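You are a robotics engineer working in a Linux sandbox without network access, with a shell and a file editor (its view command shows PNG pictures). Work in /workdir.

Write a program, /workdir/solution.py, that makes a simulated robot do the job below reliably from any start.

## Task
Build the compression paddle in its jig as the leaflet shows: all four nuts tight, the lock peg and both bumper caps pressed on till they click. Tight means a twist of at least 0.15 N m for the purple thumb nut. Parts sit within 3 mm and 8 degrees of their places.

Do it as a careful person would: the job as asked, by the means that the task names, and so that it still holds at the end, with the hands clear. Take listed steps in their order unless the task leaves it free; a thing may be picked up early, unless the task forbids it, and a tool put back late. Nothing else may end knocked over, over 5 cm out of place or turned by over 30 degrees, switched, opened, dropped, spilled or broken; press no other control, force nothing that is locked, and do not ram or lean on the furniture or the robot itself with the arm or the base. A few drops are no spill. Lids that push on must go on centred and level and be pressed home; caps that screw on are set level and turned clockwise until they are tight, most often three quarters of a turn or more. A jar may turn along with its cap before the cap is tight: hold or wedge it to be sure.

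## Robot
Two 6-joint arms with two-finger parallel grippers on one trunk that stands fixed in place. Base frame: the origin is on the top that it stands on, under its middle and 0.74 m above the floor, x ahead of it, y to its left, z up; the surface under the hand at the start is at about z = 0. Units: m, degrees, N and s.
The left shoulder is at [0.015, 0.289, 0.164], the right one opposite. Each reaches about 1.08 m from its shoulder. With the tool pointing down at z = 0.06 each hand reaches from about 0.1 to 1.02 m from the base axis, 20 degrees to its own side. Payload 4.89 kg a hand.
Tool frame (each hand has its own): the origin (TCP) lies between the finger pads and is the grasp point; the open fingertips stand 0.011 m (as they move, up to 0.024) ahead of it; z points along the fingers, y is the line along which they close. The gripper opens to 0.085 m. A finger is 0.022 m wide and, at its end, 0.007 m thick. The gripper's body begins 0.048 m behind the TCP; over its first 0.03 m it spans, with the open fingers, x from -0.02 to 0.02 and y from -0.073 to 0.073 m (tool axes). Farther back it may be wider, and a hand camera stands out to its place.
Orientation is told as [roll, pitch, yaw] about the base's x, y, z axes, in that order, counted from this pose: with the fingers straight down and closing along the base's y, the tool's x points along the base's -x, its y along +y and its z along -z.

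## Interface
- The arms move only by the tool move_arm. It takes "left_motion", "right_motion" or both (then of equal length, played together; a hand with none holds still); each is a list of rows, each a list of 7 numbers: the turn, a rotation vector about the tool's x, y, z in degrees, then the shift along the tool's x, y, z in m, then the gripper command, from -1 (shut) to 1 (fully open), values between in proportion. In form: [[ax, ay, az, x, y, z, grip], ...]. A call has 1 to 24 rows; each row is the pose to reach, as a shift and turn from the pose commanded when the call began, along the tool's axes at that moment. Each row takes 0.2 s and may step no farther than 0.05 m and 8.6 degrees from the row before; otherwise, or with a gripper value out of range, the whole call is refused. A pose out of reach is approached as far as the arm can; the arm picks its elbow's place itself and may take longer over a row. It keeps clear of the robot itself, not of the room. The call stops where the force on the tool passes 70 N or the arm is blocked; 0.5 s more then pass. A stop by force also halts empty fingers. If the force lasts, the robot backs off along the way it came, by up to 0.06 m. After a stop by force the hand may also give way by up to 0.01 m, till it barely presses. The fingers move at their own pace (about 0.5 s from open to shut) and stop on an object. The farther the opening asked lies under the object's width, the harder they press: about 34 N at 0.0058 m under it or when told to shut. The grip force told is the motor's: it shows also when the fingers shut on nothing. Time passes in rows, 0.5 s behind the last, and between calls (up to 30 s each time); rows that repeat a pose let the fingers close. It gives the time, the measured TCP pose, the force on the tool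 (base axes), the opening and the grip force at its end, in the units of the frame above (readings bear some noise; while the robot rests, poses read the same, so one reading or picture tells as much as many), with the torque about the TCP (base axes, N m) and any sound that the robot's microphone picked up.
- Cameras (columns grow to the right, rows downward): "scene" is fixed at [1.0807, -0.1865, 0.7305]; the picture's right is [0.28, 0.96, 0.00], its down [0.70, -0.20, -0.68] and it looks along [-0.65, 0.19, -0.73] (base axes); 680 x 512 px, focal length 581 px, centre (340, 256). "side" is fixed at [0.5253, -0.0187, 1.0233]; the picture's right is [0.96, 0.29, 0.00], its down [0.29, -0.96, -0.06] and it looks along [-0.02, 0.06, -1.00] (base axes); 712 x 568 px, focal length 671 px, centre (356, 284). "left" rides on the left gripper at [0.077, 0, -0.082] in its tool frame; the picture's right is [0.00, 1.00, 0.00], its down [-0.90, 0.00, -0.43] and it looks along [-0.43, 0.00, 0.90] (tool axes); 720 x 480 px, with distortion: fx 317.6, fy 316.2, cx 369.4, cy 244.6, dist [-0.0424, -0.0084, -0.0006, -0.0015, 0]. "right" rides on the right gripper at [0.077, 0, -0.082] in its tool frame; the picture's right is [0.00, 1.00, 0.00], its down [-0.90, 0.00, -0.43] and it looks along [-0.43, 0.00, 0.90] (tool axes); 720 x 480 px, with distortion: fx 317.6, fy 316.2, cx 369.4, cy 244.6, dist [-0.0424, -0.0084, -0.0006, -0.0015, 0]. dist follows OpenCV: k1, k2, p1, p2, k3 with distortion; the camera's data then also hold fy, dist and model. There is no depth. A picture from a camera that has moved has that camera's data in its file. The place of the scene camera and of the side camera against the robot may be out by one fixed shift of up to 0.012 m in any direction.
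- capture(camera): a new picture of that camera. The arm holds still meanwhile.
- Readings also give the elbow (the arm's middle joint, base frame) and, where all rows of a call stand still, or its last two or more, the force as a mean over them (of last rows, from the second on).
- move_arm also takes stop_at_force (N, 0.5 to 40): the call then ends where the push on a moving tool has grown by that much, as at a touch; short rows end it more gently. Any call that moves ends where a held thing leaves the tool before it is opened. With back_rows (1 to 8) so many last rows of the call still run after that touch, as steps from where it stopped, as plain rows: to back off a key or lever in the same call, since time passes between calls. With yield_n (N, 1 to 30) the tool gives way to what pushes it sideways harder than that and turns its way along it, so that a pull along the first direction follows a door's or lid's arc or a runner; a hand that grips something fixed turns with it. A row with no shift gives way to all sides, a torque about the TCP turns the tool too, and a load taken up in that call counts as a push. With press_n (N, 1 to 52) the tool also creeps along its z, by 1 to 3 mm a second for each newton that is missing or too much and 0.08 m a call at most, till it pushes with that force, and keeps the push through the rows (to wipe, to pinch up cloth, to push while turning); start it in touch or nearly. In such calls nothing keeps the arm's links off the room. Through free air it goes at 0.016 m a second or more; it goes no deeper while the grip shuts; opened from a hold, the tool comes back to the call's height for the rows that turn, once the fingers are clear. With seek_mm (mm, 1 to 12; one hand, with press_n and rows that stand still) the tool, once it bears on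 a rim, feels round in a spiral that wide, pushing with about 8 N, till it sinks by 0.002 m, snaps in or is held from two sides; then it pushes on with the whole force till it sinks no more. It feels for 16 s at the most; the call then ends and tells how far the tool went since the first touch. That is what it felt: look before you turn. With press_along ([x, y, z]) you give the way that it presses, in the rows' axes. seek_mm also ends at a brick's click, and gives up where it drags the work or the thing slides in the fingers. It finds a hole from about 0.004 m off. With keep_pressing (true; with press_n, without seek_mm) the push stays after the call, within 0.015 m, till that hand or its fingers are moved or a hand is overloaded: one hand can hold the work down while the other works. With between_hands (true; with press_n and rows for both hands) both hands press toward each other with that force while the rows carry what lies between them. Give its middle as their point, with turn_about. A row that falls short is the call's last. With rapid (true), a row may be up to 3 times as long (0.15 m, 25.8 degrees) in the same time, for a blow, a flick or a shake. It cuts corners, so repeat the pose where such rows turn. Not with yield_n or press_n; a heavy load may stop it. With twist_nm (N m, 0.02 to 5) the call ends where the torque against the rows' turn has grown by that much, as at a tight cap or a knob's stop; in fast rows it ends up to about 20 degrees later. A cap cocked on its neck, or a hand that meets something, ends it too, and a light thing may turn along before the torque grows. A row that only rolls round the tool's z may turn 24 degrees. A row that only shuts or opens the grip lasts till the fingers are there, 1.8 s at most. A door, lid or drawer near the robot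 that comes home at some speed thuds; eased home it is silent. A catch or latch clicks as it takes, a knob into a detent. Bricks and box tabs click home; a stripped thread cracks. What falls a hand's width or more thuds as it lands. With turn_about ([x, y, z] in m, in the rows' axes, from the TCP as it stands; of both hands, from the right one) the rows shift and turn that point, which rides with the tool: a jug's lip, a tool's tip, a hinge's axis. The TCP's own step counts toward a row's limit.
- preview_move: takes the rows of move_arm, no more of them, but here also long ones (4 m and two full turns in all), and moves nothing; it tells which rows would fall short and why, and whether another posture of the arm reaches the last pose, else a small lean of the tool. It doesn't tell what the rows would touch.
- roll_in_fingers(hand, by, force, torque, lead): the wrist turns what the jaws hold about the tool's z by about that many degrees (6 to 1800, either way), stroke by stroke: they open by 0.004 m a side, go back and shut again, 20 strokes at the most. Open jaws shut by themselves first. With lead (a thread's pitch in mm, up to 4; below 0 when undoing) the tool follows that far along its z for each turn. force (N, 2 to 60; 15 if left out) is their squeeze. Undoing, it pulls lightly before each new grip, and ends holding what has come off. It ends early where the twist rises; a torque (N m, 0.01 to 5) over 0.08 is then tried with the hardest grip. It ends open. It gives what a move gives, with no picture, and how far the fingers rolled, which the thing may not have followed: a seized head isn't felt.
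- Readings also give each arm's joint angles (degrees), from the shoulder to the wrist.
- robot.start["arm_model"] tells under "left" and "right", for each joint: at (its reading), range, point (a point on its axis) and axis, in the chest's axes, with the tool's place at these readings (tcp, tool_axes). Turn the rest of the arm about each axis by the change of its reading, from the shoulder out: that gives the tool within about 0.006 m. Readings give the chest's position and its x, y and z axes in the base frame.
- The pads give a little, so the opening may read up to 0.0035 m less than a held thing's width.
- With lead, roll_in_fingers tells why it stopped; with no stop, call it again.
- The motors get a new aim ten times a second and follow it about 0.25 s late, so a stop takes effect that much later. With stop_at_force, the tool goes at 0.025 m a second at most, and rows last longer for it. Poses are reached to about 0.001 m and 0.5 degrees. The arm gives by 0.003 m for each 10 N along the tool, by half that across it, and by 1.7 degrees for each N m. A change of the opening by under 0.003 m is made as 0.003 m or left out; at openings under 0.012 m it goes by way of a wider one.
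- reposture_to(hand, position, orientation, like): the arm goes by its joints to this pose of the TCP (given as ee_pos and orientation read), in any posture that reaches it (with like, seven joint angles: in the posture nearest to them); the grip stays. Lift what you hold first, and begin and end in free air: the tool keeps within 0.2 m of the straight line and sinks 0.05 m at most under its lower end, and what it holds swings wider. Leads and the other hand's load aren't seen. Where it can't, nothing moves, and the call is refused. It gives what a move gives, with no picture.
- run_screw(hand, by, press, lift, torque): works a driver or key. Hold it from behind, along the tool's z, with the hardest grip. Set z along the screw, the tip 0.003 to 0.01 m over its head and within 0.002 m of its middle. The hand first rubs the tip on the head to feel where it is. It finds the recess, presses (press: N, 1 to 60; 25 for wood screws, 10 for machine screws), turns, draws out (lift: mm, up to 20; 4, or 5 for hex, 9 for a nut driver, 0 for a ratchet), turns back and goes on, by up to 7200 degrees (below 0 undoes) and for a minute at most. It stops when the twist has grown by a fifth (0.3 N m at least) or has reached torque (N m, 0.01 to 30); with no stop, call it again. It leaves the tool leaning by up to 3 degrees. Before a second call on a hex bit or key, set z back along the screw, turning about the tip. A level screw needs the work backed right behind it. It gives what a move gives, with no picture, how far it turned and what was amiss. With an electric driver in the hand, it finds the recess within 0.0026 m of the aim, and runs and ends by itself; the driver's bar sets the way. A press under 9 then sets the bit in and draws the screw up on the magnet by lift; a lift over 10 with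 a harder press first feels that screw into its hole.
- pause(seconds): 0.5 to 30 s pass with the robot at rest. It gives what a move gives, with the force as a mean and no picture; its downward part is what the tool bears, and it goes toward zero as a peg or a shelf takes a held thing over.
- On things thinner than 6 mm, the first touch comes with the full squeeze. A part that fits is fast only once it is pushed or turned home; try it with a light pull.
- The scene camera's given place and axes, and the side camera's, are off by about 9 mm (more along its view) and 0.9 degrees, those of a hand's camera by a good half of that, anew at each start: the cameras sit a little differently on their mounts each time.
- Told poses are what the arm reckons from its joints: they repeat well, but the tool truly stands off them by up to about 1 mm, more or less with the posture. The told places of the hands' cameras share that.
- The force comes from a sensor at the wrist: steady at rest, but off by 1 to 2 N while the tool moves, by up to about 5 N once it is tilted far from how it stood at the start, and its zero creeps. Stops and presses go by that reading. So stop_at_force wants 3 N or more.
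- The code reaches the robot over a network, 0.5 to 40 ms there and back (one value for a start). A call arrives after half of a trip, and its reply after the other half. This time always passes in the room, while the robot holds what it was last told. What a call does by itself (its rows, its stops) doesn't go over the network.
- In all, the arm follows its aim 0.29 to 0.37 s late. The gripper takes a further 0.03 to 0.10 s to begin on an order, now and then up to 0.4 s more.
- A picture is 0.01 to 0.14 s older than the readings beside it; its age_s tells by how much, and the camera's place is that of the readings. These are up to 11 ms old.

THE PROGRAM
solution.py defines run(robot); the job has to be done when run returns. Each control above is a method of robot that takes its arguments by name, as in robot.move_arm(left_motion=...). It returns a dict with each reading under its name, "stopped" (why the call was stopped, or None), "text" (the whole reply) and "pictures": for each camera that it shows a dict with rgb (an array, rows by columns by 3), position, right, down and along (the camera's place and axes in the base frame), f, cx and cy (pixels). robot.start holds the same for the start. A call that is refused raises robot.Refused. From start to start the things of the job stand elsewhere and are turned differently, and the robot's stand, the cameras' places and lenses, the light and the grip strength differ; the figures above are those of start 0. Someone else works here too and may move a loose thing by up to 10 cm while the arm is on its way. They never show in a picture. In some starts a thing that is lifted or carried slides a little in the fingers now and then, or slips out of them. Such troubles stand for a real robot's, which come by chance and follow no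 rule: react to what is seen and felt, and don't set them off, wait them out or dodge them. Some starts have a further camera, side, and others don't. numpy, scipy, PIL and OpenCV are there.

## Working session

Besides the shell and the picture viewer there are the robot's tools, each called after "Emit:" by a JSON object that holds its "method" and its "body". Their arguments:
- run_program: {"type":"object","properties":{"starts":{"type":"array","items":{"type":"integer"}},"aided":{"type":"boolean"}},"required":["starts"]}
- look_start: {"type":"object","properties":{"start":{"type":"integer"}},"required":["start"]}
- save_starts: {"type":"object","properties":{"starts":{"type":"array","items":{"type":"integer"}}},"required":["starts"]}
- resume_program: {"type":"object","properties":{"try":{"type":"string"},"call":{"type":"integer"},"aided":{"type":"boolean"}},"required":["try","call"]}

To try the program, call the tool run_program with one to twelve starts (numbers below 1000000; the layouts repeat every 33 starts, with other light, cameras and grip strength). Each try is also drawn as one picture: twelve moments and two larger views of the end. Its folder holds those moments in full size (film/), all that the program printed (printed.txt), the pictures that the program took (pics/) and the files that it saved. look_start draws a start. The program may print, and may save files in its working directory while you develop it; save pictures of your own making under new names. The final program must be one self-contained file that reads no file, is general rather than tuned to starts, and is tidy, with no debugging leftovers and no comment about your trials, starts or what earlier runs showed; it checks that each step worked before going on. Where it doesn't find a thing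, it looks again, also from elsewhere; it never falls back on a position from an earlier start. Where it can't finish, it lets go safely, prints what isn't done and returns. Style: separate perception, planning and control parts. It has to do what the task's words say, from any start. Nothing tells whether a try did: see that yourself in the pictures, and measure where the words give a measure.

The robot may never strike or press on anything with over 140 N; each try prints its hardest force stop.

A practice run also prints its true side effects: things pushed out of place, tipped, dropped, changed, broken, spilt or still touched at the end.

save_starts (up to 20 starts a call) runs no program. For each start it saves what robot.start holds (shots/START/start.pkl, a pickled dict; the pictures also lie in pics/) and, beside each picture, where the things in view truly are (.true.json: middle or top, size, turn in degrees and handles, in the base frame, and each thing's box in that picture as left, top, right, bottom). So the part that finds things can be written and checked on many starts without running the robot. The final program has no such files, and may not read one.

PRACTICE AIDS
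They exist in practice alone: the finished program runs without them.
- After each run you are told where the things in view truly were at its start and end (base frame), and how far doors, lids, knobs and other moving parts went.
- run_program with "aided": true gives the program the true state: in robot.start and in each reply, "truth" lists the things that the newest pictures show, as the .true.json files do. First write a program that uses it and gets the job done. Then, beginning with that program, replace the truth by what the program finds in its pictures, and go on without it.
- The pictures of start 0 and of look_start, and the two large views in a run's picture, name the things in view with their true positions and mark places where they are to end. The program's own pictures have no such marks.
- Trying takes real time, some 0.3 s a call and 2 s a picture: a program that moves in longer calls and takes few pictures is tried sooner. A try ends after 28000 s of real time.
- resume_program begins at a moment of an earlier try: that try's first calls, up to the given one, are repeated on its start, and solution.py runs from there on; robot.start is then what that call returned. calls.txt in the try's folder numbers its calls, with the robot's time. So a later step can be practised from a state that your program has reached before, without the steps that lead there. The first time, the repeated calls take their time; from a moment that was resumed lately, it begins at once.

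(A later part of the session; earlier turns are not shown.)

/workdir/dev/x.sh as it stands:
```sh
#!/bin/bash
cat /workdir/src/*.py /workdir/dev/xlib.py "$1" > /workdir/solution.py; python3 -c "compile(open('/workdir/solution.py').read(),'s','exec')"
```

```bash
cd /workdir; cat src/f_bench.py src/d_parts.py
```

```text
# ---------------------------------------------------------------------------
# Perception: finding the things, and the model of the bench
# ---------------------------------------------------------------------------
LEAST_SHARE, SURE = 0.5, 0.62
LEAST_SHARE_OF = {PEG: 0.64, CAP: 0.42, RED_PIN: 0.42}
UPRIGHT_BIAS = 0.12  # from some sides a standing and a lying part look alike
NEUTRALS = ("dark", "grey")
SMALL_SHIFT = freedom_of(x=0.5, y=0.5, yaw=0.4)


class Part:
    """One thing where it was last seen; `quality` tells, from 0 to 1, how well it was recognised."""

    def __init__(self, kind, pose, quality=1.0):
        self.kind, self.pose, self.quality = kind, pose, quality

    @property
    def centre(self):
        return self.pose.at([0, 0, self.kind.height / 2])

    @property
    def bottom(self):
        return self.pose.at(self.kind.shape.corners)[:, 2].min()

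    @property
    def upright(self):
        return self.pose.tilt < 30

    @property
    def lying(self):
        return 30 <= self.pose.tilt < 150

    @property
    def screen(self):
        return self.kind.shape, self.pose

    def overlaps(self, other):
        return (flat_distance(self.centre, other.centre) < 0.8 * self.kind.width
                or self.covers(other.centre, [other.kind.colour]))

    def covers(self, xy, colours):
        """Whether a piece in one of these colours lies over the spot."""
        start = self.pose.local([[xy[0], xy[1], -0.01]])
        return any(piece.blocks(start, UP[None] @ self.pose.R, 4 * MM)[0] for name, piece in self.kind.shape.pieces
                   if name in colours and not isinstance(piece, Rim))


def resting(kind, xy, floor, yaw, tilt=0):
    """The pose of a part on the floor with its middle over xy, and its top tilted toward `yaw`."""
    part = Part(kind, Pose(R=turn(UP, yaw) @ turn(Y_AXIS, tilt)))
    return part.pose.shifted(np.r_[xy[:2] - part.centre[:2], floor - part.bottom])


def best_views(views, point, count):
    """The pictures that show the point best."""
    def rank(view):
        sight = view.camera.p - point
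        return (sight @ sight) ** 2 / max(sight[2], 1e-3)
    shown = [view for view in views if view.shows(point)]
    return sorted(shown, key=rank)[:count]


def best_fit(fits):
    return max(fits, key=lambda fit: fit.share)


def attitudes(blob, floor):
    """A round part's ways to rest on this floor, each matched to its patch of colour."""
    kind = blob.kind

    def match(yaw, tilt):
        return blob.match(resting(kind, blob.at_height(floor + kind.radius), floor, yaw, tilt))

    rough = best_fit(match(yaw, kind.lying_tilt) for yaw in range(0, 360 if kind is PEG else 180, 12))
    lying = best_fit(match(bearing(rough.pose.R[:, 2]) + yaw, kind.lying_tilt) for yaw in range(-8, 9, 2))
    return [match(0, 0), lying] + ([match(0, 180)] if kind is PEG else [])


def bore_first(part, views):
    """The pose of a cap, turned so that its foot is the end with the dark bore."""
    def steepness(view):
        return unit(view.camera.p - part.centre) @ part.pose.R[:, 2]

    view = max(views, key=lambda view: abs(steepness(view)))
    top_seen = steepness(view) > 0
    inner, outer = (view.sample(view.project(part.pose.at(padded(points * MM, top_seen * part.kind.height)))).mean()
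                    for points in (ring(0, 2), ring(5, 6.5)))
    if (inner < 0.7 * outer) == top_seen:
        return part.pose @ Pose(UP * part.kind.height, turn(X_AXIS, 180))
    return part.pose


def fit_resting(part, views, reaches, screens):
    """Slide and turn a part on its floor till its edges agree with the pictures."""
    fit = fit_pose(views, part.kind.shape, part.pose, reaches=reaches, screens=screens, pivot=part.centre)
    if part.kind is CAP:
        fit.pose = bore_first(Part(CAP, fit.pose), views)
    return fit


class Bench:
    """What is known of the table and the things on it. `built` holds the jig and the parts in it, by name."""

    def __init__(self):
        self.leaflet = self.table = None
        self.trays, self.loose, self.built = [], [], {}
        self.clutter = np.zeros((0, 3))

    @property
    def jig(self):
        return self.built[JIG.name].pose

    @property
    def parts(self):
        """All things that take up room; of the glints that look like the peg, only the likeliest counts."""
        doubtful = sorted((part for part in self.loose if part.kind is PEG), key=lambda part: part.quality)[:-1]
        return [part for part in self.loose if part not in doubtful] + list(self.built.values())

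    @property
    def screens(self):
        return [(SHEET, self.leaflet @ SHEET_ON_LEAFLET)] if self.leaflet else []

    def screens_round(self, part):
        """The things that may hide this part."""
        near = [other for other in self.parts if other is not part and flat_distance(other.centre, part.centre) < 0.2]
        return self.screens + [other.screen for other in near]

    def wanted(self, kind):
        return PARTS[kind] - sum(part.kind is kind for part in self.built.values())

    def on_table(self, xy, margin=0.0):
        return cv2.pointPolygonTest(self.table, (float(xy[0]), float(xy[1])), True) > margin

    def floor(self, xy):
        """The height at which a small part would rest on this spot."""
        inside = any(np.all(np.abs(tray.local([xy[0], xy[1], 0])[:2]) < (0.108, 0.138)) for tray in self.trays)
        return max([inside * TRAY_FLOOR] + [part.pose.p[2] + DECKS[part.kind] for part in self.built.values()
                                            if part.kind in DECKS and part.covers(xy, NEUTRALS)])

    def find_jig(self, views, centre, half):
        for _, xy, yaw in TopView(views, centre, half, 4 * MM).search(JIG.pattern, count=1):
            self.built[JIG.name] = Part(JIG, Pose.level((*xy, 0), yaw))

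    def follow_jig(self, views, screens=()):
        """Where the jig is seen to have moved, move all that is built with it; tells whether it has."""
        screens = self.screens + list(screens)
        covered = screens + [part.screen for part in self.built.values() if part.kind is not JIG]
        if fit_pose(views, JIG.shape, self.jig, SMALL_SHIFT, reaches=(2,), screens=covered).share > LEAST_SHARE:
            return False
        for _, xy, yaw in TopView(views, self.jig.p, 0.25, 4 * MM).search(JIG.pattern, count=1):
            fit = fit_pose(views, JIG.shape, Pose.level((*xy, 0), yaw), reaches=(12, 6, 3, 2), screens=screens)
            if fit.share > LEAST_SHARE and (flat_distance(fit.pose.p, self.jig.p) > 2 * MM
                                            or fit.pose.angle_to(self.jig) > 1.5):
                motion = fit.pose @ self.jig.inverse()
                for part in self.built.values():
                    part.pose = motion @ part.pose
                return True
        return False

    def find_leaflet(self, views, centre, half):
        for _, xy, yaw in TopView(views, centre, half, 4 * MM).search(LEAFLET_PATTERN, count=1):
            fit = fit_pose(views, SHEET, Pose.level((*xy, 0), yaw) @ SHEET_ON_LEAFLET, reaches=(10, 6, 4, 3))
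            self.leaflet = fit.pose @ SHEET_ON_LEAFLET.inverse()

    def find_furnishings(self, views, centre, half):
        """Find the table's outline, the trays, and any large pink heap."""
        top = TopView(views, centre, half, 4 * MM, self.screens)
        bare = ndimage.binary_opening(top.layer("bare", 0.0) > 0.7, iterations=5)
        labels, _ = ndimage.label(ndimage.binary_dilation(bare, iterations=6))
        largest = labels == 1 + np.argmax(np.bincount(labels.ravel())[1:])
        self.table = cv2.convexHull(top.xy[bare & largest].astype(np.float32))
        self.trays = [fit_pose(views, TRAY, Pose.level((*xy, 0), yaw), screens=self.screens).pose
                      for _, xy, yaw in top.search(TRAY_PATTERN, count=2)]
        heaps = [(z, ndimage.binary_opening(top.layer("purple", z) > 0.7, iterations=6)) for z in (0.02, 0.04, 0.06)]
        self.clutter = np.concatenate([np.insert(top.xy[::3, ::3][heap[::3, ::3]], 2, z, 1) for z, heap in heaps])

    def update(self, views, centre, half):
        """Bring the loose parts up to date round the centre; returns those that were seen."""
        top = TopView(views, centre, half, 1.5 * MM if half < 0.2 else 2 * MM, self.screens)
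        self.loose = [old for old in self.loose if self.wanted(old.kind) and not self.vacated(top, old)]
        seen = []
        for kind in filter(self.wanted, PARTS):
            for part in self.detect(views, top, kind):
                twins = [old for old in self.loose if old.kind is kind and old.overlaps(part)]
                if kind.radius or all(part.quality > 0.6 * old.quality for old in twins):
                    self.loose = [old for old in self.loose if old not in twins] + [part]
                    seen.append(part)
        return [part for part in seen if part in self.loose]

    def forget(self, part):
        self.loose = [other for other in self.loose if other is not part]

    def recognise(self, part, view):
        """Update the bench round a part from a close picture; returns the part as seen in it, or None."""
        seen = [other for other in self.update([view], part.centre, 0.12) if other.kind is part.kind
                and flat_distance(other.centre, part.centre) < 0.02 and (other.kind is not PEG or other.quality > SURE)]
        if seen:
            return min(seen, key=lambda other: flat_distance(other.centre, part.centre))
        return part if part in self.loose and not part.kind.radius and self.sharpen(part, [view]) else None

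    def sharpen(self, part, views):
        """Fit a loose part to close pictures; tells whether they show its edges where they were."""
        if part.kind is PEG and not part.upright:
            return False
        fit = fit_resting(part, views, (4, 3, 2), self.screens_round(part))
        found = fit.share > LEAST_SHARE and fit.agreeing > 25
        if found:
            part.pose = fit.pose
        return found

    def detect(self, views, top, kind):
        others = list(self.built.values()) + [part for part in self.loose if part.kind.width > 1.5 * kind.width
                                              or part.kind is ARM and kind is PEG]
        found = []
        for score, xy, yaw in top.search(kind.pattern, 2 * MM, 24 if kind is PEG else 10):
            best = best_views(views, np.r_[xy, kind.height], 2)
            if not best or not self.lies_in_the_open(top, kind, xy):
                continue
            fit = self.settle_round(best, kind, xy) if kind.radius else self.settle_long(best, kind, xy, yaw)
            part = Part(kind, fit.pose, score * fit.share)
            taken = any(other.covers(part.centre, NEUTRALS if kind is PEG else [kind.colour]) for other in others)
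            if fit.share > LEAST_SHARE_OF.get(kind, LEAST_SHARE) and not taken:
                found += [] if any(part.overlaps(other) for other in found) else [part]
        return found

    def settle_long(self, views, kind, xy, yaw):
        """Turn the find of a pattern into a fitted pose."""
        return best_fit(fit_resting(Part(kind, resting(kind, xy, self.floor(xy), yaw + flip)), views, (8, 5, 3, 2),
                                    self.screens) for flip in ((0, 180) if kind.two_ended else (0,)))

    def settle_round(self, views, kind, xy):
        """Find how a round part rests, and on which of the floors along the line of sight."""
        blob = Blob(views[0], kind, np.r_[xy, 0.016])
        spots = [blob.at_height(z + kind.radius) for z in np.arange(0, 0.055, 2 * MM)]
        floors = {floor for spot in spots if abs((floor := self.floor(spot)) + kind.radius - spot[2]) < 1.1 * MM}
        fits = [fit for floor in floors or [self.floor(xy)] for fit in attitudes(blob, floor)]
        if kind is PEG:
            return best_fit(fits)
        by_edges = [fit_resting(Part(kind, fit.pose), views, (4, 3, 2), self.screens) for fit in fits]
        return by_edges[np.argmax([2 * edges.share + fit.share + UPRIGHT_BIAS * Part(kind, fit.pose).upright
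                                   for edges, fit in zip(by_edges, fits)])]

    def lies_in_the_open(self, top, kind, xy):
        """A part lies on the table, in front of the leaflet; a small one has bare ground round it, or the jig."""
        x, y, _ = self.leaflet.local([xy[0], xy[1], 0])
        if not self.on_table(xy, -0.01) or np.hypot(*xy) < 0.065 or abs(x) < 0.215 and y < 0.003:
            return False
        if not kind.radius or kind is not PEG and flat_distance(xy, self.jig.p) < 0.14:
            return True
        return top.read(top.layer("bare", 2 * MM), xy + ring(20, 28) * MM).mean() > 0.3

    def vacated(self, top, part):
        middle = part.centre[:2] + ring(0, 4) * MM
        if part.kind is CUP:
            middle = np.concatenate([middle + s * 0.05 * part.pose.R[:2, 0] for s in SIDES])
        return top.read(top.layer("bare", round(part.centre[2] + 0.004, 2)), middle).mean() > 0.85

    def refit(self, name, views, screens=()):
        """Bring the pose of the jig, or of a part in it, up to date; tells whether the pictures show it there."""
        part = self.built[name]
        fit = fit_pose(views, part.kind.shape, part.pose, SMALL_SHIFT, reaches=(4, 3, 2),
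                       screens=self.screens_round(part) + list(screens))
        found = fit.share > LEAST_SHARE and fit.agreeing > 30
        if found:
            part.pose = fit.pose
        return found


# ---------------------------------------------------------------------------
# Perception: what the things look like (mm; each stands on z = 0 of its own frame)
# ---------------------------------------------------------------------------
class Pattern:
    """A thing's look from above.

    Each zone is (colour, height, points, share that scores 0, share that scores 1); the zones' scores multiply.
    `room` holds the half sizes within which no second one is sought, `least` the lowest score of a find.
    """

    def __init__(self, zones, yaws, room, least):
        self.zones, self.yaws, self.room, self.least = zones, yaws, room, least


def patch(x, y, step=1.0):
    return np.array(list(product(*(np.linspace(a, b, int(abs(b - a) / step) + 1) for a, b in (x, y)))))


def ring(inner, outer, y=0.0):
    points = patch((-outer, outer), (-outer, outer))
    return points[(np.hypot(*points.T) >= inner) & (np.hypot(*points.T) <= outer)] + (0, y)


def frame(x, y, width, step=1.0):
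    points = patch((-x - width, x + width), (-y - width, y + width), step)
    return points[(np.abs(points[:, 0]) >= x) | (np.abs(points[:, 1]) >= y)]


def mirrored(points):
    return np.r_[points, points * (-1, 1)]


def on_leaflet(x, height):
    """The strip of the leaning sheet that lies at this height."""
    return patch(x, (-height * LEAFLET_SLANT - 2, -height * LEAFLET_SLANT + 2), 2.0)


TRAY_FLOOR = 4 * MM
TRAY = Shape(("blue", Box((-110, 110), (-140, 140), (0, 12), "skyline", 4.0, 14.0)))
TRAY_RIM = Shape(*(("blue", Box((s * 106, s * 110), (-140, 140), (8, 12))) for s in SIDES),
                 *(("blue", Box((-110, 110), (s * 136, s * 140), (8, 12))) for s in SIDES))
TRAY_PATTERN = Pattern([("blue", 12, frame(96, 126, 10, 2.0), 0.0, 1.0),
                        ("blue", 12, frame(114, 144, 10, 2.0), 0.8, 0.0)], range(0, 180, 3), (150, 180), 0.35)

LEAFLET_LEAN = 26.8
LEAFLET_SLANT = np.tan(np.radians(LEAFLET_LEAN))
SHEET = Shape(("paper", Box((-210, 210), (-297, 0), (-0.5, 0), "top", 5.0, 5.0)), spacing=10.0)
SHEET_ON_LEAFLET = Pose(R=turn(X_AXIS, LEAFLET_LEAN - 90))
LEAFLET_PATTERN = Pattern([("grey", 12, on_leaflet((-205, 205), 12), 0.2, 1.0),
                           ("grey", 60, on_leaflet((-205, 205), 60), 0.2, 1.0),
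                           ("bare", 0, patch((-205, 205), (6, 16), 2.0), 0.0, 1.0),
                           ("table", 12, mirrored(on_leaflet((218, 240), 12)), 0.0, 1.0)],
                          range(0, 360, 3), (200, 100), 0.25)


class Kind:
    """A kind of thing; `width` is what the fingers span.

    A kind with a `profile` is round about its z: it has a `radius`, is that thick over the heights of its `waist`,
    and lies on its side at `lying_tilt`.
    """

    def __init__(self, name, colour, shape, pattern, width, height, two_ended=False, profile=None, lying_tilt=90):
        self.name, self.colour, self.shape, self.pattern = name, colour, shape, pattern
        self.width, self.height, self.two_ended, self.radius = width * MM, height * MM, two_ended, None
        if profile:
            self.radius, self.surface, self.lying_tilt = self.width / 2, turned_surface(profile), lying_tilt
            self.waist = np.linspace(*(z * MM for radius, z in profile if radius == width / 2), 15)


def round_kind(name, colour, radius, height, waist, *rims, two_ended=False):
    shape = Shape((colour, Cylinder(0, 0, radius, waist)), (colour, Cylinder(0, 0, radius - 1, (0, height), "none")),
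                  *((colour, rim) for rim in rims))
    profile = [(0, 0), (radius - 1, 0), *((radius, z) for z in waist), (radius - 1, height), (0, height)]
    gap = max(1.5 * radius, 15)
    pattern = Pattern([(colour, 12, ring(0, 0.85 * radius), 0.1, 1.0), (colour, 12, ring(gap, gap + 5), 0.6, 0.0)],
                      [0], (gap, gap), 0.25)
    return Kind(name, colour, shape, pattern, 2 * radius, height, two_ended, profile)


JIG_FLOOR = 9 * MM
JIG = Kind("jig", "dark", Shape(
    ("dark", Box((-95, 95), (-93, 93), (0, 8.75), "skyline", 3.0, 5.0)),
    ("orange", Rim(0, -43, 44.7, 17, bore=False, spacing=3.0)),
    ("orange", Cylinder(0, -43, 44.7, (9, 17), "none")),
    *(("orange", Box((s * 51, s * 69), y, (9, 35), "none")) for s in SIDES for y in ((-61, -55), (-31, -25))),
    *(("orange", Box((s * 50, s * 82), (30, 84), (9, 19.5), "none")) for s in SIDES), spacing=6.0),
    Pattern([("dark", 9, patch((-85, 85), (-83, 83), 4.0), 0.2, 0.9), ("bare", 9, frame(105, 103, 8, 4.0), 0.0, 1.0),
             ("orange", 17, ring(36, 49, -43), 0.0, 0.4)], range(0, 360, 4), (90, 90), 0.1), 186, 9)

CUP = Kind("cup", "purple", Shape(
    *(("purple", Box((s * 34, s * 70.8), (-10.9, 10.9), (18, 28), "top", 1.2)) for s in SIDES),
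    *(("grey", Cylinder(s * 60, 0, 3, (28, 46), "none")) for s in SIDES),
    ("grey", Cylinder(0, 0, 40, (0, 29), "none", open_top=True)),
    ("clear", Rim(0, 0, 20.2, 3.5, spacing=2.0)), ("clear", Rim(0, 0, 18.8, 3.5, bore=False, spacing=2.0))),
    Pattern([("purple", 28, patch((42, 69), (-9, 9)), 0.2, 0.9), ("purple", 28, patch((-69, -42), (-9, 9)), 0.2, 0.9),
             ("purple", 28, ring(0, 32), 0.5, 0.0), ("purple", 28, mirrored(frame(16, 16, 6) + (60, 0)), 0.7, 0.1)],
            range(0, 180, 3), (90, 60), 0.2), 80, 28)

BLOCK = Kind("block", "grey", Shape(
    ("grey", Box((-75, 75), (-20, 20), (0, 28), "top")),
    *(("grey", Rim(s * 30, 0, 6.45, 28)) for s in SIDES),
    *(("grey", Cylinder(s * 60, 0, 3, (28, 46), "none")) for s in SIDES),
    ("grey", Cylinder(0, 0, 4, (28, 36), "none"))),
    Pattern([("grey", 28, patch((-73, 73), (-18, 18), 2.0), 0.5, 1.0), ("grey", 28, frame(79, 24, 8, 2.0), 0.7, 0.0),
             ("bare", 14, frame(88, 33, 8, 2.0), 0.0, 0.6)], range(0, 180, 3), (90, 35), 0.2), 40, 28)

ARM_HOLES, ARM_POST = (64.75, -35.25), -68.75
ARM = Kind("side arm", "grey", Shape(
    ("grey", Box((-78.9, 78.9), (-9.05, 9.05), (0, 12), "top", 1.5)),
    *(("grey", Rim(x, 0, 3.7, 12, spacing=0.7)) for x in ARM_HOLES),
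    ("grey", Cylinder(ARM_POST, 0, 4, (12, 20), "none"))),
    Pattern([("grey", 12, patch((-77, 77), (-7, 7)), 0.3, 1.0), ("grey", 12, frame(82, 12, 6), 0.5, 0.0),
             ("grey", 12, patch((83, 91), (-7, 7)), 1.3, 0.0), ("grey", 12, patch((-91, -83), (-7, 7)), 1.3, 0.0),
             ("bare", 6, frame(85, 15, 6), 0.0, 0.6)], range(0, 180, 2), (100, 15), 0.15), 18, 12, two_ended=True)

NUT = round_kind("nut", "purple", 12, 14, (0.3, 13.3), Rim(0, 0, 3.2, 14, spacing=0.7))
CAP = round_kind("cap", "teal", 8.5, 14, (0, 12.8), two_ended=True)
RED_PIN = round_kind("red pin", "red", 6, 24, (1.1, 22.8))
YELLOW_PIN = round_kind("yellow pin", "yellow", 6, 24, (1.1, 22.8))

PEG_BORE = 4.1 * MM
PEG = Kind("lock peg", "grey", Shape(
    ("steel", Cylinder(0, 0, 9, (0, 14.5))), ("steel", Cylinder(0, 0, 5, (14.5, 21.5), "sides")),
    ("steel", Cylinder(0, 0, 8, (21.5, 27.3))), ("steel", Cylinder(0, 0, 5.1, (27.3, 30), "top", 0.6))),
    Pattern([("grey", 18, ring(0, 8), 0.05, 0.6), ("grey", 18, ring(22, 27), 0.7, 0.1)], [0], (20, 20), 0.25),
    18, 30, two_ended=True, lying_tilt=94,
    profile=[(0, 0), (9, 0), (9, 14.5), (5, 14.5), (5, 21.5), (8, 21.5), (8, 27.5), (5.3, 30), (0, 30)])

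DECKS = {JIG: JIG_FLOOR, CUP: 3.5 * MM, BLOCK: 28 * MM, ARM: 12 * MM}  # where a thing dropped on these comes to rest
PARTS = {CUP: 1, BLOCK: 1, ARM: 2, NUT: 4, CAP: 2, RED_PIN: 1, YELLOW_PIN: 1, PEG: 1}
```

```bash
cd /workdir; cp -r src dev/src_ctx9; dev/x.sh dev/none.py
df -h /workdir | tail -1; du -sh runs
```

```text
/dev/vda        252G  4.0G   78G   5% /
2.3G	runs
```

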